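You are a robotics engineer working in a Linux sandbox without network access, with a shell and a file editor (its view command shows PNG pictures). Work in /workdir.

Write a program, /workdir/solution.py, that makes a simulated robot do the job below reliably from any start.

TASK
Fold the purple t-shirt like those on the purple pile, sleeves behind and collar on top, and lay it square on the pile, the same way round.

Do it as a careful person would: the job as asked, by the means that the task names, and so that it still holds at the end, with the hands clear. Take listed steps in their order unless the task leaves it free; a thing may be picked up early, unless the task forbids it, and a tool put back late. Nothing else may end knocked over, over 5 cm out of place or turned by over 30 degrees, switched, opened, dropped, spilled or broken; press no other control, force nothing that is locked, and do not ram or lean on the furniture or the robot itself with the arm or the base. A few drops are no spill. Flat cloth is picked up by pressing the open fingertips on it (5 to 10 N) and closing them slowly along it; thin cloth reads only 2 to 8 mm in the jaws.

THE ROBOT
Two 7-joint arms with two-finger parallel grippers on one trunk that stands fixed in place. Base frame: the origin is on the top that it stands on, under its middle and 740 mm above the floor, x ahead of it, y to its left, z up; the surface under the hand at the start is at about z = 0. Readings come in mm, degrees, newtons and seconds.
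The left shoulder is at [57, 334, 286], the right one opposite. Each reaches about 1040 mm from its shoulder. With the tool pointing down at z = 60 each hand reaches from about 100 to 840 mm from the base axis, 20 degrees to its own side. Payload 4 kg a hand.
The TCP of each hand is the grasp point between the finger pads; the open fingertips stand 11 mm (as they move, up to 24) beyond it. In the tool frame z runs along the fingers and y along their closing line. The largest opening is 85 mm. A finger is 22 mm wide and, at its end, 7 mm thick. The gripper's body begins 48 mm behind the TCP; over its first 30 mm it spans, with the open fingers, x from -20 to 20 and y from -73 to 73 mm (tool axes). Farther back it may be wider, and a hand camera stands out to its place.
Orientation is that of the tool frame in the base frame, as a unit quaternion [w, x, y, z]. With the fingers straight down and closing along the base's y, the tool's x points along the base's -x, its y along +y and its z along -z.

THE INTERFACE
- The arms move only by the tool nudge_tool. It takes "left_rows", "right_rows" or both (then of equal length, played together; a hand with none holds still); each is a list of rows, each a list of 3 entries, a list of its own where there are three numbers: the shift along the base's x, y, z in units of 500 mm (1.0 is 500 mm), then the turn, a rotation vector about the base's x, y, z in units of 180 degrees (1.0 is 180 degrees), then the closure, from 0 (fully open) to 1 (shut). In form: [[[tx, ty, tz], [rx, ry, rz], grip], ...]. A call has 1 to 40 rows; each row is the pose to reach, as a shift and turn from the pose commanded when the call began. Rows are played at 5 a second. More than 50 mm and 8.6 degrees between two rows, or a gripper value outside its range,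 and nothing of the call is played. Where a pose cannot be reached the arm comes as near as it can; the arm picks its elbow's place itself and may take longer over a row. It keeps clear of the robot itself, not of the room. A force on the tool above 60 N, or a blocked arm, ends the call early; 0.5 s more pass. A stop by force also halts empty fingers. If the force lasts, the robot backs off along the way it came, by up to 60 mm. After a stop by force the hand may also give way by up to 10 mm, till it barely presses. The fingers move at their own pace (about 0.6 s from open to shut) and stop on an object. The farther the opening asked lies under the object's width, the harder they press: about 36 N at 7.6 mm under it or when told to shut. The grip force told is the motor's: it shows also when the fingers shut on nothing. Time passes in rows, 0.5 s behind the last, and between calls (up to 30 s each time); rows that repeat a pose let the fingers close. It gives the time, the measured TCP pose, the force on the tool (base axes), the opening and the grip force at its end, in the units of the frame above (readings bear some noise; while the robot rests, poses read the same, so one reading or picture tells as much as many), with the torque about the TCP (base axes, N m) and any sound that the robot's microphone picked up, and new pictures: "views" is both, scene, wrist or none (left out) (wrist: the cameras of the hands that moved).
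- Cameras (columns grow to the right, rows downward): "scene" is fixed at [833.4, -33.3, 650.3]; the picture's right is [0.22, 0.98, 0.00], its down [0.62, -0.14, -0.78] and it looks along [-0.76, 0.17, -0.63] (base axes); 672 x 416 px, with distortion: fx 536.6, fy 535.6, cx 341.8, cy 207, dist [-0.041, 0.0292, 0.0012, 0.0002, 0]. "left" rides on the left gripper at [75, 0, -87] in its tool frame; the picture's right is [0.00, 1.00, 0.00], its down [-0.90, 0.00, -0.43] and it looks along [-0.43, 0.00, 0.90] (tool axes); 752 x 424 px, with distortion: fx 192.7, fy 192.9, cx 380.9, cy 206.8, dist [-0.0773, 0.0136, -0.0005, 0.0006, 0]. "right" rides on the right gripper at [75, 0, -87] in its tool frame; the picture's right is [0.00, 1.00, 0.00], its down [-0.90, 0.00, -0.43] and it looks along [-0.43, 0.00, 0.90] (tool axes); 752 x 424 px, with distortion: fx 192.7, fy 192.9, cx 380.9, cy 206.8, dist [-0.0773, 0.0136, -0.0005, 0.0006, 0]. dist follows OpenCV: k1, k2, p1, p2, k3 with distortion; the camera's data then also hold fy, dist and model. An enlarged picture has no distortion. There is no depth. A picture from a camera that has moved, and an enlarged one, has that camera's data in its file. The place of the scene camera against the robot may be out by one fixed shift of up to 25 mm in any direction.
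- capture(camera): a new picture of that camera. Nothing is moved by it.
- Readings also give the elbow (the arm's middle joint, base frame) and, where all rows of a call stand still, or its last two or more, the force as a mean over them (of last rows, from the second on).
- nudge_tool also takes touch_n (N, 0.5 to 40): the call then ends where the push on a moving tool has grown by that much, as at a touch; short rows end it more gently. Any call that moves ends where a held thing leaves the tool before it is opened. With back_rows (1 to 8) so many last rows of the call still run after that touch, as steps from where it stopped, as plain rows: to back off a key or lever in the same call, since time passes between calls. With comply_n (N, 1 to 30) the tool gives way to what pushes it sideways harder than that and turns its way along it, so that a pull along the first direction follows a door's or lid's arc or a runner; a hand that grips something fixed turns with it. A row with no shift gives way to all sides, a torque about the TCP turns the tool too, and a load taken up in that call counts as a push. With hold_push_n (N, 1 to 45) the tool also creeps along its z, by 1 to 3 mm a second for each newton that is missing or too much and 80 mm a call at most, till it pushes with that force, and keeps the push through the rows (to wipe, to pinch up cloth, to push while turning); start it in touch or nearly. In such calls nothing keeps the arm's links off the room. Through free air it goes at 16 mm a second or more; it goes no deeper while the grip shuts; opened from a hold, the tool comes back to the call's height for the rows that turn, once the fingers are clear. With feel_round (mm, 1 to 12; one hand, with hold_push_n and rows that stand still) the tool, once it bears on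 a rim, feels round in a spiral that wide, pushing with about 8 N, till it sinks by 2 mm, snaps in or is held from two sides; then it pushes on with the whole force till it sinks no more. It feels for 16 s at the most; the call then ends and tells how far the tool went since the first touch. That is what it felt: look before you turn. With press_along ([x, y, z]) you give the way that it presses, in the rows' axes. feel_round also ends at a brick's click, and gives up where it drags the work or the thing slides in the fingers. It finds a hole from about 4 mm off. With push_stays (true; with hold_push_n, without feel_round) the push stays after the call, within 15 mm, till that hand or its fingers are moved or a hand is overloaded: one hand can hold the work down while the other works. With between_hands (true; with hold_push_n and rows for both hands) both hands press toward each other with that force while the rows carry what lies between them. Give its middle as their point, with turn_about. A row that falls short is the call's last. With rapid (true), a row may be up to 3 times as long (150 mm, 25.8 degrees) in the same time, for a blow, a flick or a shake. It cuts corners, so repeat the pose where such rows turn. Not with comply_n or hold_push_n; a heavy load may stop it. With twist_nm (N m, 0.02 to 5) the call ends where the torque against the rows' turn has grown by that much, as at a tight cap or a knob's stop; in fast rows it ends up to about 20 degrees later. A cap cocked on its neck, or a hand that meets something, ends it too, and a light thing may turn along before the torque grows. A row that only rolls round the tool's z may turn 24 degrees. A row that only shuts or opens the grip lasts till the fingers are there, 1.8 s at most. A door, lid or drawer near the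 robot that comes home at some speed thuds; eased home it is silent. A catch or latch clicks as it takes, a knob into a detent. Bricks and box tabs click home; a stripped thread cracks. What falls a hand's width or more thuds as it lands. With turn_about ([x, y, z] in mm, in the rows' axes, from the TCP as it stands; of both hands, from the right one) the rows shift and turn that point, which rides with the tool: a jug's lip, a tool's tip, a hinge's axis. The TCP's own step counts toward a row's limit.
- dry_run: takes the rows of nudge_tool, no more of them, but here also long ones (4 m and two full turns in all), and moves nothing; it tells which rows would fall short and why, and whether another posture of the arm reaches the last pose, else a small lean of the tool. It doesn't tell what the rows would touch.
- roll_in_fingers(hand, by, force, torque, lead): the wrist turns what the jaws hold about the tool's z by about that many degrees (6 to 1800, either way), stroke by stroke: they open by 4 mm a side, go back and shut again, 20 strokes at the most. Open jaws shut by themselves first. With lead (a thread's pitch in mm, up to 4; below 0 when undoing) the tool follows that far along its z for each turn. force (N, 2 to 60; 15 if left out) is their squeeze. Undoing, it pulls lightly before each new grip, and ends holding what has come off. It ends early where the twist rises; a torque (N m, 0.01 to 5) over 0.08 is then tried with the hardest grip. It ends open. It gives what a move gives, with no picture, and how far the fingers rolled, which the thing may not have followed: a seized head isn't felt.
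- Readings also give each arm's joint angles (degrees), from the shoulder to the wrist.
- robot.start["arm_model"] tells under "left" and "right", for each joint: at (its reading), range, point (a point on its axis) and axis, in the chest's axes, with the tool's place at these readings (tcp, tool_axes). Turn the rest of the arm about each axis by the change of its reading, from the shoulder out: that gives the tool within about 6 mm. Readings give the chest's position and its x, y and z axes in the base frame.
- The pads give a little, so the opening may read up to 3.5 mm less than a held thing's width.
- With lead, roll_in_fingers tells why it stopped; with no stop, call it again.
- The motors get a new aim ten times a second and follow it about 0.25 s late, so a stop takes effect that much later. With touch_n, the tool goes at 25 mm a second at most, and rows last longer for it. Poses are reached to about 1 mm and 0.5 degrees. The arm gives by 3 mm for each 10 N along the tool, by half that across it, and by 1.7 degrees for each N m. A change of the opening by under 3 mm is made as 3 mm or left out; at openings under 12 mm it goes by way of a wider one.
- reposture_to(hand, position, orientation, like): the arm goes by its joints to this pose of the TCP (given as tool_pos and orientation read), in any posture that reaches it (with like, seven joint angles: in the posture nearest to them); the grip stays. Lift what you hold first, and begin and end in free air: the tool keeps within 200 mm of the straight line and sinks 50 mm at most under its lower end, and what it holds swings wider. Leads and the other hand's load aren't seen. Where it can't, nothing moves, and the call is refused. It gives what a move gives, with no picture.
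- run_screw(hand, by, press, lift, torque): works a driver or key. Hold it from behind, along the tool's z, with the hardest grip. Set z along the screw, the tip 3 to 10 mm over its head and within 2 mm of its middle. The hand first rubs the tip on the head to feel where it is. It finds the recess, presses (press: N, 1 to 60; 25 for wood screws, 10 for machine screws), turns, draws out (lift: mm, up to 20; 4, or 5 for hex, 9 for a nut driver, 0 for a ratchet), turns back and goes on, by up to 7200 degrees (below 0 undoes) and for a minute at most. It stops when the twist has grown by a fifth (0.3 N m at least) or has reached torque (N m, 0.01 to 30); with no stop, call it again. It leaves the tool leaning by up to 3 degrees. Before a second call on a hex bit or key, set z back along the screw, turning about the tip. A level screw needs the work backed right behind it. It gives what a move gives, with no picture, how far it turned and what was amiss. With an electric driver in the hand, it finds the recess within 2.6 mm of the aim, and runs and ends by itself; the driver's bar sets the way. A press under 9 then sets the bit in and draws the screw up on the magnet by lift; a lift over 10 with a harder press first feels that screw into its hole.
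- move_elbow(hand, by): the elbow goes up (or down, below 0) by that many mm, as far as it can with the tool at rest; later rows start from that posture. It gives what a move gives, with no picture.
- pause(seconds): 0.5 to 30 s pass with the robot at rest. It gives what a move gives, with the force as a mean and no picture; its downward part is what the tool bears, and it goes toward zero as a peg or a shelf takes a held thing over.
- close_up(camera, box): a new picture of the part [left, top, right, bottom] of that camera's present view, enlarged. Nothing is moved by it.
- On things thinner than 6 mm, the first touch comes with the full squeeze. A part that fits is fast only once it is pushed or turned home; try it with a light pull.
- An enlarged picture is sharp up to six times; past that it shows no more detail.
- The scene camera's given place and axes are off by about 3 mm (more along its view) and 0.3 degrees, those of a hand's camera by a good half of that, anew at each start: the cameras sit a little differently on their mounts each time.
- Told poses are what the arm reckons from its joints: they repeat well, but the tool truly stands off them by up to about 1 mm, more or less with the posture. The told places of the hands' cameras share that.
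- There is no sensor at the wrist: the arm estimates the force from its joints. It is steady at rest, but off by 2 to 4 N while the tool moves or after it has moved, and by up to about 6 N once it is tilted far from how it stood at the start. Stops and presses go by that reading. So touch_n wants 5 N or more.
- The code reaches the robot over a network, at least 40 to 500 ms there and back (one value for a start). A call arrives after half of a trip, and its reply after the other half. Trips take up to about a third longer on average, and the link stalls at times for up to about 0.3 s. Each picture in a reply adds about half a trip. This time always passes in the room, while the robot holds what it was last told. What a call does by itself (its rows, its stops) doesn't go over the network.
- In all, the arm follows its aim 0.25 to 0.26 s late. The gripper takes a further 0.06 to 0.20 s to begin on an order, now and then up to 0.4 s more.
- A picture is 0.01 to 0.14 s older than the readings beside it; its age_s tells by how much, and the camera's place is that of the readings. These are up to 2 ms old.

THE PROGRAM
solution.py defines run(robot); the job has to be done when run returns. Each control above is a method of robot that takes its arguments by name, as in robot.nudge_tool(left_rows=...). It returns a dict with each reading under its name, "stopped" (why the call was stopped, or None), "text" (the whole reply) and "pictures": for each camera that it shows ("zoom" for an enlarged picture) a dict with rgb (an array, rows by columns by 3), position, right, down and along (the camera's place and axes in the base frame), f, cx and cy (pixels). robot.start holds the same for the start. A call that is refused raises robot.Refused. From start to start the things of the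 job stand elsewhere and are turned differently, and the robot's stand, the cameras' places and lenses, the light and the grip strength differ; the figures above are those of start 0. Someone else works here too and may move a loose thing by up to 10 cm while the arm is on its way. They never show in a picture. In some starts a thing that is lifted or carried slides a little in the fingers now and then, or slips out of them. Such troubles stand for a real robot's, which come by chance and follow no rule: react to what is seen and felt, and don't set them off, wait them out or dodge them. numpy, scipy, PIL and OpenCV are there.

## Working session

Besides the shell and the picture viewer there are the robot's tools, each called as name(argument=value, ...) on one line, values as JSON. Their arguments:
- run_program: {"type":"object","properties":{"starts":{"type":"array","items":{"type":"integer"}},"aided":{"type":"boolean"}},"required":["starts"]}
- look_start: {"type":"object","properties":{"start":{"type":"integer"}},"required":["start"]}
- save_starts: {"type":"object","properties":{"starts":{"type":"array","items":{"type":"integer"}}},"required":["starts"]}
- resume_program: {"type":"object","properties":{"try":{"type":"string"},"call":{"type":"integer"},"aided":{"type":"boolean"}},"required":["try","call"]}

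Start 0 reads:
clock: 0.0
left_tool_pos: [470.3, 272.8, 289.1]
left_orientation: [0.001, -0.001, 1.0, -0.001]
left_wrist_force: [0.0, 0.0, 0.0]
left_ft_torque: [0.0, 0.0, 0.0]
left_opening: 85.1
left_grasp_force: 0.0
left_joint angles: [-36.1, 30.6, -69.6, 90.0, 29.0, 79.7, 143.7]
left_elbow: [222.8, 461.0, 650.9]
right_tool_pos: [432.2, -158.7, 271.3]
right_orientation: [0.0, 0.0, 1.0, 0.0]
right_wrist_force: [0.0, 0.0, 0.0]
right_ft_torque: [0.0, 0.0, 0.0]
right_opening: 85.1
right_grasp_force: 0.0
right_joint angles: [-6.7, 21.3, -43.4, 93.4, 15.2, 71.4, 140.3]
right_elbow: [207.0, -354.0, 680.0]
chest position: [0.1, -0.1, 285.8]
chest axes: [[1.0, 0.0004, 0.0], [-0.0004, 1.0, 0.0], [0.0, 0.0, 1.0]]
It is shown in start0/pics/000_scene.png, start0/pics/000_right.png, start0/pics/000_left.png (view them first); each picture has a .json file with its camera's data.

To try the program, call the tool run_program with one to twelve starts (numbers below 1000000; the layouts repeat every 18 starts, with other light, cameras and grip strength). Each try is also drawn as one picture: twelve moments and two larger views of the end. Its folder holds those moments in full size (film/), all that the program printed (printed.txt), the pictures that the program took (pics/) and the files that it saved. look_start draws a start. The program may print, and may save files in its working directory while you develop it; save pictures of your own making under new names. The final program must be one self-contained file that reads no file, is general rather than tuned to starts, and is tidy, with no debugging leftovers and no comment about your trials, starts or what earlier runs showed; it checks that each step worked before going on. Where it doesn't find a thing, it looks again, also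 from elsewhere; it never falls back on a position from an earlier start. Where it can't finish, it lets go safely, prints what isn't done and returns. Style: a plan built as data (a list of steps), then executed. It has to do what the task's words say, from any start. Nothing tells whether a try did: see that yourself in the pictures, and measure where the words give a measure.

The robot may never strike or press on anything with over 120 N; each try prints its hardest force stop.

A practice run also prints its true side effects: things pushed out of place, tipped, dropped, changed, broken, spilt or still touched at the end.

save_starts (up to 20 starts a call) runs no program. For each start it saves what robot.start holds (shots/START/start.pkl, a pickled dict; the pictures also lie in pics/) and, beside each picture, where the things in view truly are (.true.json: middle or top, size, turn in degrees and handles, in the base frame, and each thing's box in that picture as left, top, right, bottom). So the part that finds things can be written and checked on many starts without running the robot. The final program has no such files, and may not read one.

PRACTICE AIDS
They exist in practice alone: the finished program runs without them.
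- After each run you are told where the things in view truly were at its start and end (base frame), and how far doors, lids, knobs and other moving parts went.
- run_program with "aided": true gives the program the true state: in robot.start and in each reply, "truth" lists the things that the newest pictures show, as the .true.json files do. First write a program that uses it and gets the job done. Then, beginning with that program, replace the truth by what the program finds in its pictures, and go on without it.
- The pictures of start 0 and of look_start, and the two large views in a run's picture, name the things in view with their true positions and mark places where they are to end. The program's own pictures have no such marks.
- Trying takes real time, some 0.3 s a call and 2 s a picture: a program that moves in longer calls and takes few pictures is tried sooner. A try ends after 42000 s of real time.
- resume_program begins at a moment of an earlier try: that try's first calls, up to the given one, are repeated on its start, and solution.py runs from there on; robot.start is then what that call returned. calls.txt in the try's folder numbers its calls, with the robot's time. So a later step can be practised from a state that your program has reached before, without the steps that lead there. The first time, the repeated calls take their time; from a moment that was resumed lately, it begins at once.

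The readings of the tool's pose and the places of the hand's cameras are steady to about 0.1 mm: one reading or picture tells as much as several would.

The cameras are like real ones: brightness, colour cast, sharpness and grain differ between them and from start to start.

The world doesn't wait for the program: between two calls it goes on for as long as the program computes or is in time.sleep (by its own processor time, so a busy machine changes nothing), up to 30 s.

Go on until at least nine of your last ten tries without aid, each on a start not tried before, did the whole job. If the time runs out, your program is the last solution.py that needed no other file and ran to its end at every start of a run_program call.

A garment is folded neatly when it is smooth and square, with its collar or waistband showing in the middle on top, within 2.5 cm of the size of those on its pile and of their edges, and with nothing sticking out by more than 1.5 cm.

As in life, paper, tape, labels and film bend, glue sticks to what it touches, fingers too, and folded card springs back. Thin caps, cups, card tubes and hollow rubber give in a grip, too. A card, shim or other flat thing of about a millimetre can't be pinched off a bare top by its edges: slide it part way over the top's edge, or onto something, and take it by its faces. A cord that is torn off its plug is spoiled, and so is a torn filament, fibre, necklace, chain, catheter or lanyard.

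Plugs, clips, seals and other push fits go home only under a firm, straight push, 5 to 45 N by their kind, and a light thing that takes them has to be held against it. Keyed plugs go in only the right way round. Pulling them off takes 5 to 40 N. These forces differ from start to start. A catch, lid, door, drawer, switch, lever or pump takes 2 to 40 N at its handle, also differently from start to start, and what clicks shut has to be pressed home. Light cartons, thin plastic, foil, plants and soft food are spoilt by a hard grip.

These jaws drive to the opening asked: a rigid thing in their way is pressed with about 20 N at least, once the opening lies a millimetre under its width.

```bash
cd /workdir; ls -laR . | head -50; cat start0/pics/*.json; nproc; free -g; python3 -V
```

```text
.:
total 16
drwxr-xr-x  4 agent agent 4096 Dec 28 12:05 .
drwxr-xr-x 22 root  root  4096 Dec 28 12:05 ..
drwxr-xr-x  2 agent agent 4096 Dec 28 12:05 pics
drwxr-xr-x  3 agent agent 4096 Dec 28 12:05 start0

./pics:
total 8
drwxr-xr-x 2 agent agent 4096 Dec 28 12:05 .
drwxr-xr-x 4 agent agent 4096 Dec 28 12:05 ..

./start0:
total 12
drwxr-xr-x 3 agent agent 4096 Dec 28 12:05 .
drwxr-xr-x 4 agent agent 4096 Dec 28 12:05 ..
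drwxr-xr-x 2 agent agent 4096 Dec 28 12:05 pics

./start0/pics:
total 1284
drwxr-xr-x 2 agent agent   4096 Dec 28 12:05 .
drwxr-xr-x 3 agent agent   4096 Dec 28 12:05 ..
-rw-r--r-- 1 agent agent    270 Jan  1  1970 000_left.json
-rw-r--r-- 1 agent agent 476111 Jan  1  1970 000_left.png
-rw-r--r-- 1 agent agent    271 Jan  1  1970 000_right.json
-rw-r--r-- 1 agent agent 362834 Jan  1  1970 000_right.png
-rw-r--r-- 1 agent agent    270 Jan  1  1970 000_scene.json
-rw-r--r-- 1 agent agent 448113 Jan  1  1970 000_scene.png
{"position": [396.3, 273.0, 375.9], "right": [-0.0032, 1.0, -0.0012], "down": [0.902, 0.0033, 0.4318], "along": [0.4318, 0.0004, -0.902], "f": 192.7, "cx": 380.9, "cy": 206.8, "fy": 192.9, "dist": [-0.0773, 0.0136, -0.0005, 0.0006, 0], "model": "radial", "age_s": 0.042}{"position": [356.7, -158.8, 358.3], "right": [-0.0012, 1.0, 0.0001], "down": [0.9026, 0.001, 0.4303], "along": [0.4303, 0.0006, -0.9026], "f": 192.7, "cx": 380.9, "cy": 206.8, "fy": 192.9, "dist": [-0.0773, 0.0136, -0.0005, 0.0006, 0], "model": "radial", "age_s": 0.044}{"position": [833.4, -33.3, 650.3], "right": [0.2159, 0.9764, 0.0], "down": [0.6161, -0.1362, -0.7758], "along": [-0.7575, 0.1675, -0.631], "f": 536.6, "cx": 341.8, "cy": 207.0, "fy": 535.6, "dist": [-0.041, 0.0292, 0.0012, 0.0002, 0], "model": "radial", "age_s": 0.038}2
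               total        used        free      shared  buff/cache   available
Mem:               3           0           3           0           0           3
Swap:              0           0           0
Python 3.13.15
```

View /workdir/start0/pics/000_scene.png

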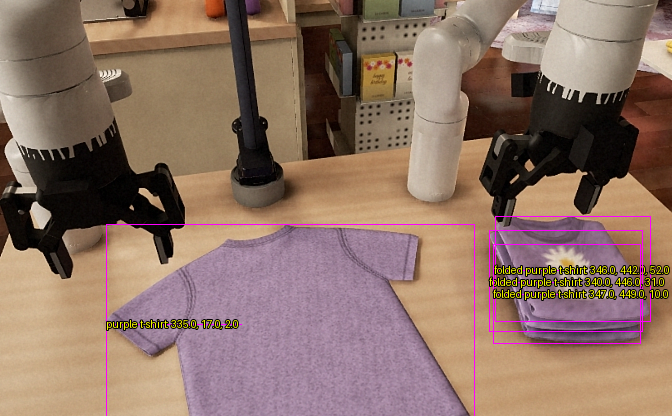

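View /workdir/start0/pics/000_right.png

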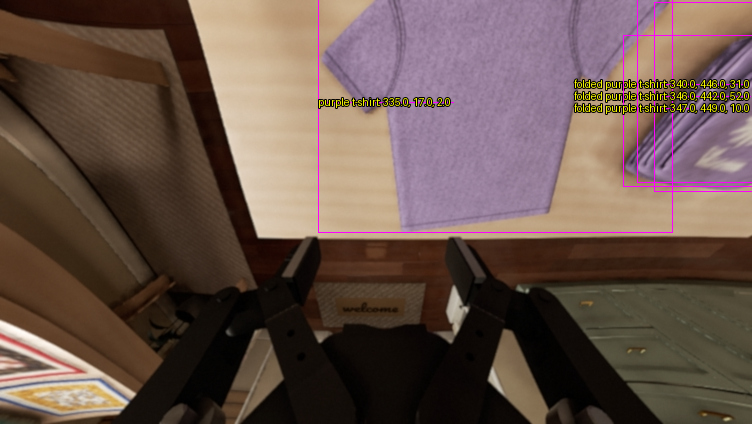

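View /workdir/start0/pics/000_left.png

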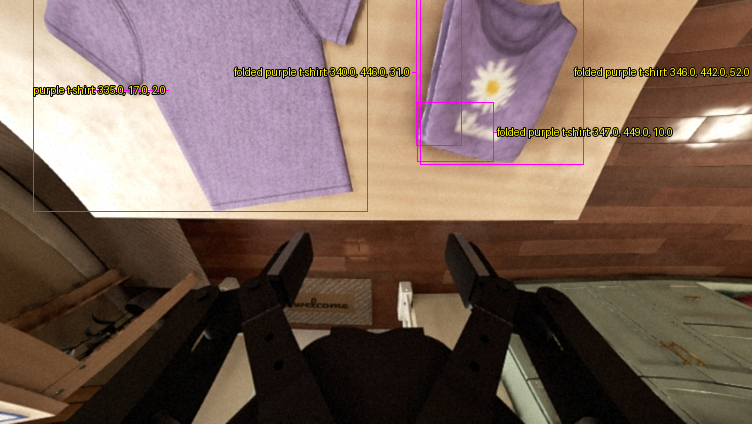

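save_starts(starts=[0,1,2,3,4,5,6,7,8,9,10,11,12,13,14,15,16,17])

```text
shots/0: start.pkl, pics/000_scene.true.json, pics/000_right.true.json, pics/000_left.true.json
shots/1: start.pkl, pics/000_scene.true.json, pics/000_right.true.json, pics/000_left.true.json
shots/2: start.pkl, pics/000_scene.true.json, pics/000_right.true.json, pics/000_left.true.json
shots/3: start.pkl, pics/000_scene.true.json, pics/000_right.true.json, pics/000_left.true.json
shots/4: start.pkl, pics/000_scene.true.json, pics/000_right.true.json, pics/000_left.true.json
shots/5: start.pkl, pics/000_scene.true.json, pics/000_right.true.json, pics/000_left.true.json
shots/6: start.pkl, pics/000_scene.true.json, pics/000_right.true.json, pics/000_left.true.json
shots/7: start.pkl, pics/000_scene.true.json, pics/000_right.true.json, pics/000_left.true.json
shots/8: start.pkl, pics/000_scene.true.json, pics/000_right.true.json, pics/000_left.true.json
shots/9: start.pkl, pics/000_scene.true.json, pics/000_right.true.json, pics/000_left.true.json
shots/10: start.pkl, pics/000_scene.true.json, pics/000_right.true.json, pics/000_left.true.json
shots/11: start.pkl, pics/000_scene.true.json, pics/000_right.true.json, pics/000_left.true.json
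shots/12: start.pkl, pics/000_scene.true.json, pics/000_right.true.json, pics/000_left.true.json
shots/13: start.pkl, pics/000_scene.true.json, pics/000_right.true.json, pics/000_left.true.json
shots/14: start.pkl, pics/000_scene.true.json, pics/000_right.true.json, pics/000_left.true.json
shots/15: start.pkl, pics/000_scene.true.json, pics/000_right.true.json, pics/000_left.true.json
shots/16: start.pkl, pics/000_scene.true.json, pics/000_right.true.json, pics/000_left.true.json
shots/17: start.pkl, pics/000_scene.true.json, pics/000_right.true.json, pics/000_left.true.json
```

```bash
cd /workdir; ls -R shots/0; cat shots/0/pics/000_scene.true.json; python3 -c "
import pickle
s=pickle.load(open('shots/0/start.pkl','rb'))
for k,v in s.items():
    if k=='pictures':
        for c,p in v.items(): print(c,{a:(b.shape if hasattr(b,'shape') and a=='rgb' else b) for a,b in p.items()})
    else: print(k,':',v)
"
for i in $(seq 0 17); do echo == $i; python3 -c "
import json
d=json.load(open('shots/$i/pics/000_scene.true.json'))
print(d)
"; done
```

```text
shots/0:
pics
start.pkl

shots/0/pics:
000_left.json
000_left.png
000_left.true.json
000_right.json
000_right.png
000_right.true.json
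000_scene.json
000_scene.png
000_scene.true.json
{"time_s": 0.0, "things": [{"name": "purple t-shirt", "centre": [335.0, 17.0, 2.0], "corners": [[184.0, 250.0, 3.0], [259.0, -249.0, 3.0], [588.0, -114.0, 2.0], [540.0, 216.0, 2.0]], "top_z": 9.0, "own_corners": [[540.0, 216.0, 2.0], [588.0, -114.0, 2.0], [259.0, -249.0, 3.0], [184.0, 250.0, 3.0]], "lies_open": 1.0, "neck": [134.0, -12.0, 2.0], "box": [106, 224, 474, 422]}, {"name": "folded purple t-shirt", "centre": [346.0, 442.0, 52.0], "size": [189.0, 229.0, 21.0], "yaw": 79.0, "tilt": 0, "foot_top_z": [42.0, 62.0], "box": [495, 216, 650, 321]}, {"name": "folded purple t-shirt", "centre": [340.0, 446.0, 31.0], "size": [189.0, 229.0, 21.0], "yaw": 80.0, "tilt": 0, "foot_top_z": [18.0, 43.0], "box": [489, 230, 642, 331]}, {"name": "folded purple t-shirt", "centre": [347.0, 449.0, 10.0], "size": [189.0, 229.0, 21.0], "yaw": 77.0, "tilt": 0, "foot_top_z": [-2.0, 22.0], "box": [493, 244, 640, 343]}]}stopped : None
text : clock: 0.0
left_tool_pos: [470.3, 272.8, 289.1]
left_orientation: [0.001, -0.001, 1.0, -0.001]
left_wrist_force: [0.0, 0.0, 0.0]
left_ft_torque: [0.0, 0.0, 0.0]
left_opening: 85.1
left_grasp_force: 0.0
left_joint angles: [-36.1, 30.6, -69.6, 90.0, 29.0, 79.7, 143.7]
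left_elbow: [222.8, 461.0, 650.9]
right_tool_pos: [432.2, -158.7, 271.3]
right_orientation: [0.0, 0.0, 1.0, 0.0]
right_wrist_force: [0.0, 0.0, 0.0]
right_ft_torque: [0.0, 0.0, 0.0]
right_opening: 85.1
right_grasp_force: 0.0
right_joint angles: [-6.7, 21.3, -43.4, 93.4, 15.2, 71.4, 140.3]
right_elbow: [207.0, -354.0, 680.0]
chest position: [0.1, -0.1, 285.8]
chest axes: [[1.0, 0.0004, 0.0], [-0.0004, 1.0, 0.0], [0.0, 0.0, 1.0]]
clock : 0.0
left_tool_pos : [470.3, 272.8, 289.1]
left_orientation : [0.001, -0.001, 1.0, -0.001]
left_wrist_force : [0.0, 0.0, 0.0]
left_ft_torque : [0.0, 0.0, 0.0]
left_opening : 85.1
left_grasp_force : 0.0
left_joint angles : [-36.1, 30.6, -69.6, 90.0, 29.0, 79.7, 143.7]
left_elbow : [222.8, 461.0, 650.9]
right_tool_pos : [432.2, -158.7, 271.3]
right_orientation : [0.0, 0.0, 1.0, 0.0]
right_wrist_force : [0.0, 0.0, 0.0]
right_ft_torque : [0.0, 0.0, 0.0]
right_opening : 85.1
right_grasp_force : 0.0
right_joint angles : [-6.7, 21.3, -43.4, 93.4, 15.2, 71.4, 140.3]
right_elbow : [207.0, -354.0, 680.0]
chest position : [0.1, -0.1, 285.8]
chest axes : [[1.0, 0.0004, 0.0], [-0.0004, 1.0, 0.0], [0.0, 0.0, 1.0]]
scene {'position': array([833.4, -33.3, 650.3]), 'right': array([0.2159, 0.9764, 0.    ]), 'down': array([ 0.6161, -0.1362, -0.7758]), 'along': array([-0.7575,  0.1675, -0.631 ]), 'f': 536.6, 'cx': 341.8, 'cy': 207.0, 'fy': 535.6, 'dist': array([-0.041 ,  0.0292,  0.0012,  0.0002,  0.    ]), 'model': 'radial', 'age_s': 0.038, 'rgb': (416, 672, 3)}
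right {'position': array([ 356.7, -158.8,  358.3]), 'right': array([-1.2e-03,  1.0e+00,  1.0e-04]), 'down': array([0.9026, 0.001 , 0.4303]), 'along': array([ 4.303e-01,  6.000e-04, -9.026e-01]), 'f': 192.7, 'cx': 380.9, 'cy': 206.8, 'fy': 192.9, 'dist': array([-0.0773,  0.0136, -0.0005,  0.0006,  0.    ]), 'model': 'radial', 'age_s': 0.044, 'rgb': (424, 752, 3)}
left {'position': array([396.3, 273. , 375.9]), 'right': array([-0.0032,  1.    , -0.0012]), 'down': array([0.902 , 0.0033, 0.4318]), 'along': array([ 4.318e-01,  4.000e-04, -9.020e-01]), 'f': 192.7, 'cx': 380.9, 'cy': 206.8, 'fy': 192.9, 'dist': array([-0.0773,  0.0136, -0.0005,  0.0006,  0.    ]), 'model': 'radial', 'age_s': 0.042, 'rgb': (424, 752, 3)}
arm_model : {'left': {'at': [-36.06, 30.57, -69.59, 89.96, 28.97, 79.72, 143.74], 'range': [[-175.0, 175.0], [-126.0, 126.0], [-175.0, 175.0], [2.0, 145.0], [-175.0, 175.0], [-117.0, 117.0], [-175.0, 175.0]], 'point': [[60.0, 330.0, -128.3], [56.8, 334.3, 0.0], [139.6, 402.5, 181.2], [223.2, 460.6, 365.3], [386.0, 334.8, 331.6], [470.1, 273.1, 312.8], [470.3, 272.8, 145.4]], 'axis': [[0.0, 0.0, -1.0], [-0.5886, 0.8084, 0.0], [0.4112, 0.2994, 0.861], [0.4471, 0.7569, -0.4767], [0.7947, -0.5807, -0.1767], [0.59, 0.8074, 0.0], [0.0015, -0.001, -1.0]], 'slides': [False, False, False, False, False, False, False], 'tcp': [470.5, 272.7, 3.3], 'tool_axes': [[-1.0, -0.0018, -0.0015], [-0.0018, 1.0, -0.001], [0.0015, -0.001, -1.0]]}, 'right': {'at': [-6.68, 21.27, -43.37, 93.42, 15.22, 71.42, 140.34], 'range': [[-175.0, 175.0], [-126.0, 126.0], [-175.0, 175.0], [2.0, 145.0], [-175.0, 175.0], [-117.0, 117.0], [-175.0, 175.0]], 'point': [[60.0, -330.0, -128.3], [59.4, -335.3, 0.0], [134.4, -350.5, 196.1], [206.7, -354.3, 393.7], [355.3, -223.2, 328.9], [432.5, -159.0, 295.1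], [432.3, -158.8, 127.6]], 'axis': [[0.0, 0.0, 1.0], [0.1163, 0.9932, 0.0], [-0.3602, 0.0422, -0.9319], [-0.5511, 0.7964, 0.2491], [-0.7298, -0.6048, 0.3188], [-0.638, 0.77, 0.0003], [0.0003, -0.0002, 1.0]], 'slides': [False, False, False, False, False, False, False], 'tcp': [432.3, -158.8, -14.4], 'tool_axes': [[-1.0, 0.0003, 0.0003], [0.0003, 1.0, 0.0002], [-0.0003, 0.0002, -1.0]]}}
== 0
{'time_s': 0.0, 'things': [{'name': 'purple t-shirt', 'centre': [335.0, 17.0, 2.0], 'corners': [[184.0, 250.0, 3.0], [259.0, -249.0, 3.0], [588.0, -114.0, 2.0], [540.0, 216.0, 2.0]], 'top_z': 9.0, 'own_corners': [[540.0, 216.0, 2.0], [588.0, -114.0, 2.0], [259.0, -249.0, 3.0], [184.0, 250.0, 3.0]], 'lies_open': 1.0, 'neck': [134.0, -12.0, 2.0], 'box': [106, 224, 474, 422]}, {'name': 'folded purple t-shirt', 'centre': [346.0, 442.0, 52.0], 'size': [189.0, 229.0, 21.0], 'yaw': 79.0, 'tilt': 0, 'foot_top_z': [42.0, 62.0], 'box': [495, 216, 650, 321]}, {'name': 'folded purple t-shirt', 'centre': [340.0, 446.0, 31.0], 'size': [189.0, 229.0, 21.0], 'yaw': 80.0, 'tilt': 0, 'foot_top_z': [18.0, 43.0], 'box': [489, 230, 642, 331]}, {'name': 'folded purple t-shirt', 'centre': [347.0, 449.0, 10.0], 'size': [189.0, 229.0, 21.0], 'yaw': 77.0, 'tilt': 0, 'foot_top_z': [-2.0, 22.0], 'box': [493, 244, 640, 343]}]}
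== 1
{'time_s': 0.0, 'things': [{'name': 'purple t-shirt', 'centre': [308.0, -46.0, 2.0], 'corners': [[160.0, 189.0, 3.0], [229.0, -311.0, 3.0], [560.0, -179.0, 2.0], [515.0, 151.0, 2.0]], 'top_z': 8.0, 'own_corners': [[515.0, 151.0, 2.0], [560.0, -179.0, 2.0], [229.0, -311.0, 3.0], [160.0, 189.0, 3.0]], 'lies_open': 1.0, 'neck': [107.0, -73.0, 2.0], 'box': [105, 203, 478, 422]}, {'name': 'folded purple t-shirt', 'centre': [350.0, 389.0, 52.0], 'size': [189.0, 229.0, 21.0], 'yaw': 106.0, 'tilt': 0, 'foot_top_z': [42.0, 62.0]}]}
== 2
{'time_s': 0.0, 'things': [{'name': 'purple t-shirt', 'centre': [331.0, 44.0, 2.0], 'corners': [[186.0, -193.0, 3.0], [541.0, -149.0, 2.0], [581.0, 181.0, 2.0], [248.0, 308.0, 3.0]], 'top_z': 8.0, 'own_corners': [[581.0, 181.0, 2.0], [541.0, -149.0, 2.0], [186.0, -193.0, 3.0], [248.0, 308.0, 3.0]], 'lies_open': 1.0, 'neck': [130.0, 68.0, 2.0], 'box': [95, 220, 478, 422]}, {'name': 'folded purple t-shirt', 'centre': [442.0, 449.0, 52.0], 'size': [189.0, 229.0, 21.0], 'yaw': 93.0, 'tilt': 0, 'foot_top_z': [42.0, 62.0], 'box': [510, 351, 668, 422]}, {'name': 'folded purple t-shirt', 'centre': [435.0, 441.0, 31.0], 'size': [189.0, 229.0, 21.0], 'yaw': 94.0, 'tilt': 0, 'foot_top_z': [18.0, 43.0], 'box': [501, 366, 516, 422]}, {'name': 'folded purple t-shirt', 'centre': [440.0, 449.0, 10.0], 'size': [189.0, 229.0, 21.0], 'yaw': 91.0, 'tilt': 0, 'foot_top_z': [-2.0, 22.0]}]}
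== 3
{'time_s': 0.0, 'things': [{'name': 'purple t-shirt', 'centre': [288.0, 13.0, 2.0], 'corners': [[146.0, -225.0, 3.0], [500.0, -178.0, 2.0], [537.0, 153.0, 2.0], [202.0, 276.0, 3.0]], 'top_z': 8.0, 'own_corners': [[537.0, 153.0, 2.0], [500.0, -178.0, 2.0], [146.0, -225.0, 3.0], [202.0, 276.0, 3.0]], 'lies_open': 1.0, 'neck': [86.0, 35.0, 2.0], 'box': [234, 195, 561, 422]}, {'name': 'folded purple t-shirt', 'centre': [373.0, 491.0, 52.0], 'size': [189.0, 229.0, 21.0], 'yaw': 78.0, 'tilt': 0, 'foot_top_z': [42.0, 62.0]}, {'name': 'folded purple t-shirt', 'centre': [368.0, 495.0, 31.0], 'size': [189.0, 229.0, 21.0], 'yaw': 79.0, 'tilt': 0, 'foot_top_z': [18.0, 43.0]}, {'name': 'folded purple t-shirt', 'centre': [375.0, 498.0, 10.0], 'size': [189.0, 229.0, 21.0], 'yaw': 77.0, 'tilt': 0, 'foot_top_z': [-2.0, 22.0]}]}
== 4
{'time_s': 0.0, 'things': [{'name': 'purple t-shirt', 'centre': [338.0, -5.0, 2.0], 'corners': [[194.0, 233.0, 3.0], [253.0, -269.0, 3.0], [587.0, -143.0, 2.0], [548.0, 188.0, 2.0]], 'top_z': 8.0, 'own_corners': [[548.0, 188.0, 2.0], [587.0, -143.0, 2.0], [253.0, -269.0, 3.0], [194.0, 233.0, 3.0]], 'lies_open': 1.0, 'neck': [137.0, -28.0, 2.0], 'box': [149, 214, 458, 422]}, {'name': 'folded purple t-shirt', 'centre': [298.0, 510.0, 52.0], 'size': [189.0, 229.0, 21.0], 'yaw': 79.0, 'tilt': 0, 'foot_top_z': [42.0, 62.0], 'box': [591, 243, 688, 358]}, {'name': 'folded purple t-shirt', 'centre': [292.0, 514.0, 31.0], 'size': [189.0, 229.0, 21.0], 'yaw': 80.0, 'tilt': 0, 'foot_top_z': [18.0, 43.0], 'box': [582, 286, 688, 365]}, {'name': 'folded purple t-shirt', 'centre': [299.0, 518.0, 10.0], 'size': [189.0, 229.0, 21.0], 'yaw': 78.0, 'tilt': 0, 'foot_top_z': [-2.0, 22.0], 'box': [580, 287, 688, 377]}]}
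== 5
{'time_s': 0.0, 'things': [{'name': 'purple t-shirt', 'centre': [368.0, -3.0, 2.0], 'corners': [[250.0, 248.0, 3.0], [256.0, -257.0, 3.0], [602.0, -166.0, 2.0], [597.0, 166.0, 2.0]], 'top_z': 10.0, 'own_corners': [[597.0, 166.0, 2.0], [602.0, -166.0, 2.0], [256.0, -257.0, 3.0], [250.0, 248.0, 3.0]], 'lies_open': 1.0, 'neck': [165.0, -6.0, 2.0], 'box': [220, 164, 515, 422]}, {'name': 'folded purple t-shirt', 'centre': [313.0, 453.0, 52.0], 'size': [189.0, 229.0, 21.0], 'yaw': 57.0, 'tilt': 0, 'foot_top_z': [42.0, 62.0]}, {'name': 'folded purple t-shirt', 'centre': [308.0, 448.0, 31.0], 'size': [189.0, 229.0, 21.0], 'yaw': 58.0, 'tilt': 0, 'foot_top_z': [18.0, 43.0]}, {'name': 'folded purple t-shirt', 'centre': [316.0, 451.0, 10.0], 'size': [189.0, 229.0, 21.0], 'yaw': 56.0, 'tilt': 0, 'foot_top_z': [-2.0, 22.0]}]}
== 6
{'time_s': 0.0, 'things': [{'name': 'purple t-shirt', 'centre': [313.0, 5.0, 2.0], 'corners': [[187.0, -241.0, 3.0], [536.0, -172.0, 2.0], [552.0, 161.0, 2.0], [210.0, 263.0, 3.0]], 'top_z': 9.0, 'own_corners': [[552.0, 161.0, 2.0], [536.0, -172.0, 2.0], [187.0, -241.0, 3.0], [210.0, 263.0, 3.0]], 'lies_open': 1.0, 'neck': [110.0, 15.0, 2.0], 'box': [195, 197, 530, 422]}, {'name': 'folded purple t-shirt', 'centre': [290.0, 455.0, 52.0], 'size': [189.0, 229.0, 21.0], 'yaw': 90.0, 'tilt': 0, 'foot_top_z': [42.0, 62.0], 'box': [121, 109, 256, 201]}, {'name': 'folded purple t-shirt', 'centre': [282.0, 449.0, 31.0], 'size': [189.0, 229.0, 21.0], 'yaw': 92.0, 'tilt': 0, 'foot_top_z': [18.0, 43.0], 'box': [126, 154, 259, 211]}, {'name': 'folded purple t-shirt', 'centre': [290.0, 457.0, 10.0], 'size': [189.0, 229.0, 21.0], 'yaw': 89.0, 'tilt': 0, 'foot_top_z': [-2.0, 22.0], 'box': [130, 162, 260, 215]}]}
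== 7
{'time_s': 0.0, 'things': [{'name': 'purple t-shirt', 'centre': [307.0, 47.0, 2.0], 'corners': [[148.0, -180.0, 3.0], [504.0, -159.0, 2.0], [565.0, 169.0, 2.0], [240.0, 316.0, 3.0]], 'top_z': 8.0, 'own_corners': [[565.0, 169.0, 2.0], [504.0, -159.0, 2.0], [148.0, -180.0, 3.0], [240.0, 316.0, 3.0]], 'lies_open': 1.0, 'neck': [108.0, 84.0, 2.0], 'box': [240, 159, 472, 362]}, {'name': 'folded purple t-shirt', 'centre': [377.0, 477.0, 52.0], 'size': [189.0, 229.0, 21.0], 'yaw': 87.0, 'tilt': 0, 'foot_top_z': [42.0, 62.0], 'box': [421, 347, 564, 422]}, {'name': 'folded purple t-shirt', 'centre': [371.0, 474.0, 31.0], 'size': [189.0, 229.0, 21.0], 'yaw': 88.0, 'tilt': 0, 'foot_top_z': [18.0, 43.0], 'box': [418, 349, 486, 422]}, {'name': 'folded purple t-shirt', 'centre': [377.0, 482.0, 10.0], 'size': [189.0, 229.0, 21.0], 'yaw': 86.0, 'tilt': 0, 'foot_top_z': [-2.0, 22.0]}]}
== 8
{'time_s': 0.0, 'things': [{'name': 'purple t-shirt', 'centre': [306.0, 45.0, 2.0], 'corners': [[144.0, 269.0, 3.0], [243.0, -225.0, 3.0], [566.0, -73.0, 2.0], [500.0, 254.0, 2.0]], 'top_z': 9.0, 'own_corners': [[500.0, 254.0, 2.0], [566.0, -73.0, 2.0], [243.0, -225.0, 3.0], [144.0, 269.0, 3.0]], 'lies_open': 1.0, 'neck': [107.0, 5.0, 2.0], 'box': [192, 225, 565, 422]}, {'name': 'folded purple t-shirt', 'centre': [358.0, 525.0, 52.0], 'size': [189.0, 229.0, 21.0], 'yaw': 111.0, 'tilt': 0, 'foot_top_z': [42.0, 62.0], 'box': [646, 407, 688, 421]}, {'name': 'folded purple t-shirt', 'centre': [355.0, 520.0, 31.0], 'size': [189.0, 229.0, 21.0], 'yaw': 112.0, 'tilt': 0, 'foot_top_z': [18.0, 43.0]}, {'name': 'folded purple t-shirt', 'centre': [357.0, 526.0, 10.0], 'size': [189.0, 229.0, 21.0], 'yaw': 109.0, 'tilt': 0, 'foot_top_z': [-2.0, 22.0]}]}
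== 9
{'time_s': 0.0, 'things': [{'name': 'purple t-shirt', 'centre': [288.0, 33.0, 2.0], 'corners': [[111.0, -181.0, 3.0], [468.0, -189.0, 2.0], [555.0, 133.0, 2.0], [243.0, 306.0, 3.0]], 'top_z': 10.0, 'own_corners': [[555.0, 133.0, 2.0], [468.0, -189.0, 2.0], [111.0, -181.0, 3.0], [243.0, 306.0, 3.0]], 'lies_open': 1.0, 'neck': [92.0, 86.0, 2.0], 'box': [246, 185, 564, 422]}, {'name': 'folded purple t-shirt', 'centre': [412.0, 443.0, 52.0], 'size': [189.0, 229.0, 21.0], 'yaw': 110.0, 'tilt': 0, 'foot_top_z': [42.0, 62.0], 'box': [7, 346, 102, 421]}, {'name': 'folded purple t-shirt', 'centre': [409.0, 438.0, 31.0], 'size': [189.0, 229.0, 21.0], 'yaw': 111.0, 'tilt': 0, 'foot_top_z': [18.0, 43.0], 'box': [99, 328, 196, 422]}, {'name': 'folded purple t-shirt', 'centre': [411.0, 444.0, 10.0], 'size': [189.0, 229.0, 21.0], 'yaw': 109.0, 'tilt': 0, 'foot_top_z': [-2.0, 22.0], 'box': [23, 363, 71, 421]}]}
== 10
{'time_s': 0.0, 'things': [{'name': 'purple t-shirt', 'centre': [276.0, 19.0, 2.0], 'corners': [[154.0, 268.0, 3.0], [168.0, -237.0, 3.0], [512.0, -141.0, 2.0], [503.0, 192.0, 2.0]], 'top_z': 8.0, 'own_corners': [[503.0, 192.0, 2.0], [512.0, -141.0, 2.0], [168.0, -237.0, 3.0], [154.0, 268.0, 3.0]], 'lies_open': 1.0, 'neck': [73.0, 13.0, 2.0], 'box': [81, 227, 456, 422]}, {'name': 'folded purple t-shirt', 'centre': [422.0, 451.0, 52.0], 'size': [189.0, 229.0, 21.0], 'yaw': 68.0, 'tilt': 0, 'foot_top_z': [42.0, 62.0], 'box': [499, 228, 663, 330]}, {'name': 'folded purple t-shirt', 'centre': [417.0, 447.0, 31.0], 'size': [189.0, 229.0, 21.0], 'yaw': 69.0, 'tilt': 0, 'foot_top_z': [18.0, 43.0], 'box': [493, 243, 654, 340]}, {'name': 'folded purple t-shirt', 'centre': [424.0, 449.0, 10.0], 'size': [189.0, 229.0, 21.0], 'yaw': 66.0, 'tilt': 0, 'foot_top_z': [-2.0, 22.0], 'box':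 [497, 256, 654, 354]}]}
== 11
{'time_s': 0.0, 'things': [{'name': 'purple t-shirt', 'centre': [355.0, 71.0, 2.0], 'corners': [[232.0, -176.0, 3.0], [580.0, -104.0, 2.0], [592.0, 229.0, 2.0], [250.0, 328.0, 3.0]], 'top_z': 9.0, 'own_corners': [[592.0, 229.0, 2.0], [580.0, -104.0, 2.0], [232.0, -176.0, 3.0], [250.0, 328.0, 3.0]], 'lies_open': 1.0, 'neck': [152.0, 79.0, 2.0], 'box': [142, 204, 512, 422]}, {'name': 'folded purple t-shirt', 'centre': [387.0, 498.0, 52.0], 'size': [189.0, 229.0, 21.0], 'yaw': 120.0, 'tilt': 0, 'foot_top_z': [42.0, 62.0], 'box': [509, 376, 676, 422]}, {'name': 'folded purple t-shirt', 'centre': [386.0, 495.0, 31.0], 'size': [189.0, 229.0, 21.0], 'yaw': 121.0, 'tilt': 0, 'foot_top_z': [18.0, 43.0], 'box': [500, 391, 512, 422]}, {'name': 'folded purple t-shirt', 'centre': [387.0, 503.0, 10.0], 'size': [189.0, 229.0, 21.0], 'yaw': 119.0, 'tilt': 0, 'foot_top_z': [-2.0, 22.0]}]}
== 12
{'time_s': 0.0, 'things': [{'name': 'purple t-shirt', 'centre': [354.0, -15.0, 2.0], 'corners': [[224.0, 230.0, 3.0], [254.0, -274.0, 3.0], [595.0, -168.0, 2.0], [575.0, 165.0, 2.0]], 'top_z': 8.0, 'own_corners': [[575.0, 165.0, 2.0], [595.0, -168.0, 2.0], [254.0, -274.0, 3.0], [224.0, 230.0, 3.0]], 'lies_open': 1.0, 'neck': [151.0, -27.0, 2.0], 'box': [194, 219, 467, 417]}, {'name': 'folded purple t-shirt', 'centre': [273.0, 484.0, 52.0], 'size': [189.0, 229.0, 21.0], 'yaw': 105.0, 'tilt': 0, 'foot_top_z': [42.0, 62.0], 'box': [542, 300, 657, 421]}, {'name': 'folded purple t-shirt', 'centre': [268.0, 476.0, 31.0], 'size': [189.0, 229.0, 21.0], 'yaw': 106.0, 'tilt': 0, 'foot_top_z': [18.0, 43.0], 'box': [535, 309, 649, 422]}, {'name': 'folded purple t-shirt', 'centre': [272.0, 481.0, 10.0], 'size': [189.0, 229.0, 21.0], 'yaw': 104.0, 'tilt': 0, 'foot_top_z': [-2.0, 22.0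], 'box': [539, 359, 613, 422]}]}
== 13
{'time_s': 0.0, 'things': [{'name': 'purple t-shirt', 'centre': [284.0, -33.0, 2.0], 'corners': [[112.0, 184.0, 3.0], [233.0, -306.0, 3.0], [549.0, -140.0, 2.0], [469.0, 184.0, 2.0]], 'top_z': 8.0, 'own_corners': [[469.0, 184.0, 2.0], [549.0, -140.0, 2.0], [233.0, -306.0, 3.0], [112.0, 184.0, 3.0]], 'lies_open': 1.0, 'neck': [87.0, -82.0, 2.0], 'box': [158, 184, 481, 422]}, {'name': 'folded purple t-shirt', 'centre': [325.0, 389.0, 52.0], 'size': [189.0, 229.0, 21.0], 'yaw': 117.0, 'tilt': 0, 'foot_top_z': [42.0, 62.0], 'box': [523, 229, 688, 377]}, {'name': 'folded purple t-shirt', 'centre': [323.0, 386.0, 31.0], 'size': [189.0, 229.0, 21.0], 'yaw': 118.0, 'tilt': 0, 'foot_top_z': [18.0, 43.0], 'box': [517, 239, 672, 385]}, {'name': 'folded purple t-shirt', 'centre': [325.0, 395.0, 10.0], 'size': [189.0, 229.0, 21.0], 'yaw': 116.0, 'tilt': 0, 'foot_top_z': [-2.0, 22.0], 'box': [519, 285, 688, 391]}]}
== 14
{'time_s': 0.0, 'things': [{'name': 'purple t-shirt', 'centre': [294.0, -35.0, 2.0], 'corners': [[100.0, -232.0, 3.0], [454.0, -271.0, 2.0], [569.0, 42.0, 2.0], [273.0, 242.0, 3.0]], 'top_z': 8.0, 'own_corners': [[569.0, 42.0, 2.0], [454.0, -271.0, 2.0], [100.0, -232.0, 3.0], [273.0, 242.0, 3.0]], 'lies_open': 1.0, 'neck': [104.0, 35.0, 2.0], 'box': [145, 229, 472, 422]}]}
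== 15
{'time_s': 0.0, 'things': [{'name': 'purple t-shirt', 'centre': [303.0, 41.0, 2.0], 'corners': [[181.0, -208.0, 3.0], [529.0, -132.0, 2.0], [539.0, 201.0, 2.0], [196.0, 297.0, 3.0]], 'top_z': 9.0, 'own_corners': [[539.0, 201.0, 2.0], [529.0, -132.0, 2.0], [181.0, -208.0, 3.0], [196.0, 297.0, 3.0]], 'lies_open': 1.0, 'neck': [100.0, 47.0, 2.0], 'box': [172, 187, 497, 422]}, {'name': 'folded purple t-shirt', 'centre': [435.0, 459.0, 52.0], 'size': [189.0, 229.0, 21.0], 'yaw': 83.0, 'tilt': 0, 'foot_top_z': [42.0, 62.0], 'box': [566, 326, 688, 422]}, {'name': 'folded purple t-shirt', 'centre': [429.0, 460.0, 31.0], 'size': [189.0, 229.0, 21.0], 'yaw': 84.0, 'tilt': 0, 'foot_top_z': [18.0, 43.0], 'box': [556, 330, 574, 422]}, {'name': 'folded purple t-shirt', 'centre': [435.0, 467.0, 10.0], 'size': [189.0, 229.0, 21.0], 'yaw': 81.0, 'tilt': 0, 'foot_top_z': [-2.0, 22.0], 'box': [560, 385, 563, 422]}]}
== 16
{'time_s': 0.0, 'things': [{'name': 'purple t-shirt', 'centre': [317.0, 29.0, 2.0], 'corners': [[173.0, 267.0, 3.0], [232.0, -235.0, 3.0], [566.0, -109.0, 2.0], [527.0, 222.0, 2.0]], 'top_z': 8.0, 'own_corners': [[527.0, 222.0, 2.0], [566.0, -109.0, 2.0], [232.0, -235.0, 3.0], [173.0, 267.0, 3.0]], 'lies_open': 1.0, 'neck': [116.0, 6.0, 2.0], 'box': [126, 197, 424, 422]}, {'name': 'folded purple t-shirt', 'centre': [389.0, 459.0, 52.0], 'size': [189.0, 229.0, 21.0], 'yaw': 99.0, 'tilt': 0, 'foot_top_z': [42.0, 62.0], 'box': [490, 245, 656, 385]}, {'name': 'folded purple t-shirt', 'centre': [383.0, 448.0, 31.0], 'size': [189.0, 229.0, 21.0], 'yaw': 100.0, 'tilt': 0, 'foot_top_z': [18.0, 43.0], 'box': [483, 272, 644, 392]}, {'name': 'folded purple t-shirt', 'centre': [387.0, 455.0, 10.0], 'size': [189.0, 229.0, 21.0], 'yaw': 97.0, 'tilt': 0, 'foot_top_z': [-2.0, 22.0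], 'box': [487, 288, 645, 399]}]}
== 17
{'time_s': 0.0, 'things': [{'name': 'purple t-shirt', 'centre': [288.0, -73.0, 2.0], 'corners': [[135.0, 158.0, 3.0], [215.0, -340.0, 3.0], [543.0, -200.0, 2.0], [490.0, 128.0, 2.0]], 'top_z': 8.0, 'own_corners': [[490.0, 128.0, 2.0], [543.0, -200.0, 2.0], [215.0, -340.0, 3.0], [135.0, 158.0, 3.0]], 'lies_open': 1.0, 'neck': [88.0, -105.0, 2.0], 'box': [175, 221, 518, 422]}, {'name': 'folded purple t-shirt', 'centre': [327.0, 382.0, 52.0], 'size': [189.0, 229.0, 21.0], 'yaw': 118.0, 'tilt': 0, 'foot_top_z': [42.0, 62.0], 'box': [572, 237, 688, 372]}, {'name': 'folded purple t-shirt', 'centre': [326.0, 380.0, 31.0], 'size': [189.0, 229.0, 21.0], 'yaw': 119.0, 'tilt': 0, 'foot_top_z': [18.0, 43.0], 'box': [565, 276, 688, 385]}, {'name': 'folded purple t-shirt', 'centre': [327.0, 388.0, 10.0], 'size': [189.0, 229.0, 21.0], 'yaw': 117.0, 'tilt': 0, 'foot_top_z': [-2.0, 22.0], 'box': [567, 298, 688, 394]}]}
```

```bash
cd /workdir; mkdir -p tmp; python3 -c "
import pickle, numpy as np, cv2
ims=[]
for i in range(18):
    s=pickle.load(open(f'shots/{i}/start.pkl','rb'))
    im=s['pictures']['scene']['rgb'].copy()
    im=cv2.resize(im,(672,416))
    cv2.putText(im,str(i),(10,30),0,1,(255,255,0),2)
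    ims.append(im)
for k in range(2):
    g=np.vstack([np.hstack(ims[k*9+r*3:k*9+r*3+3]) for r in range(3)])
    cv2.imwrite(f'tmp/scenes{k}.png',g[:,:,::-1])
"
```

```text
(no output)
```

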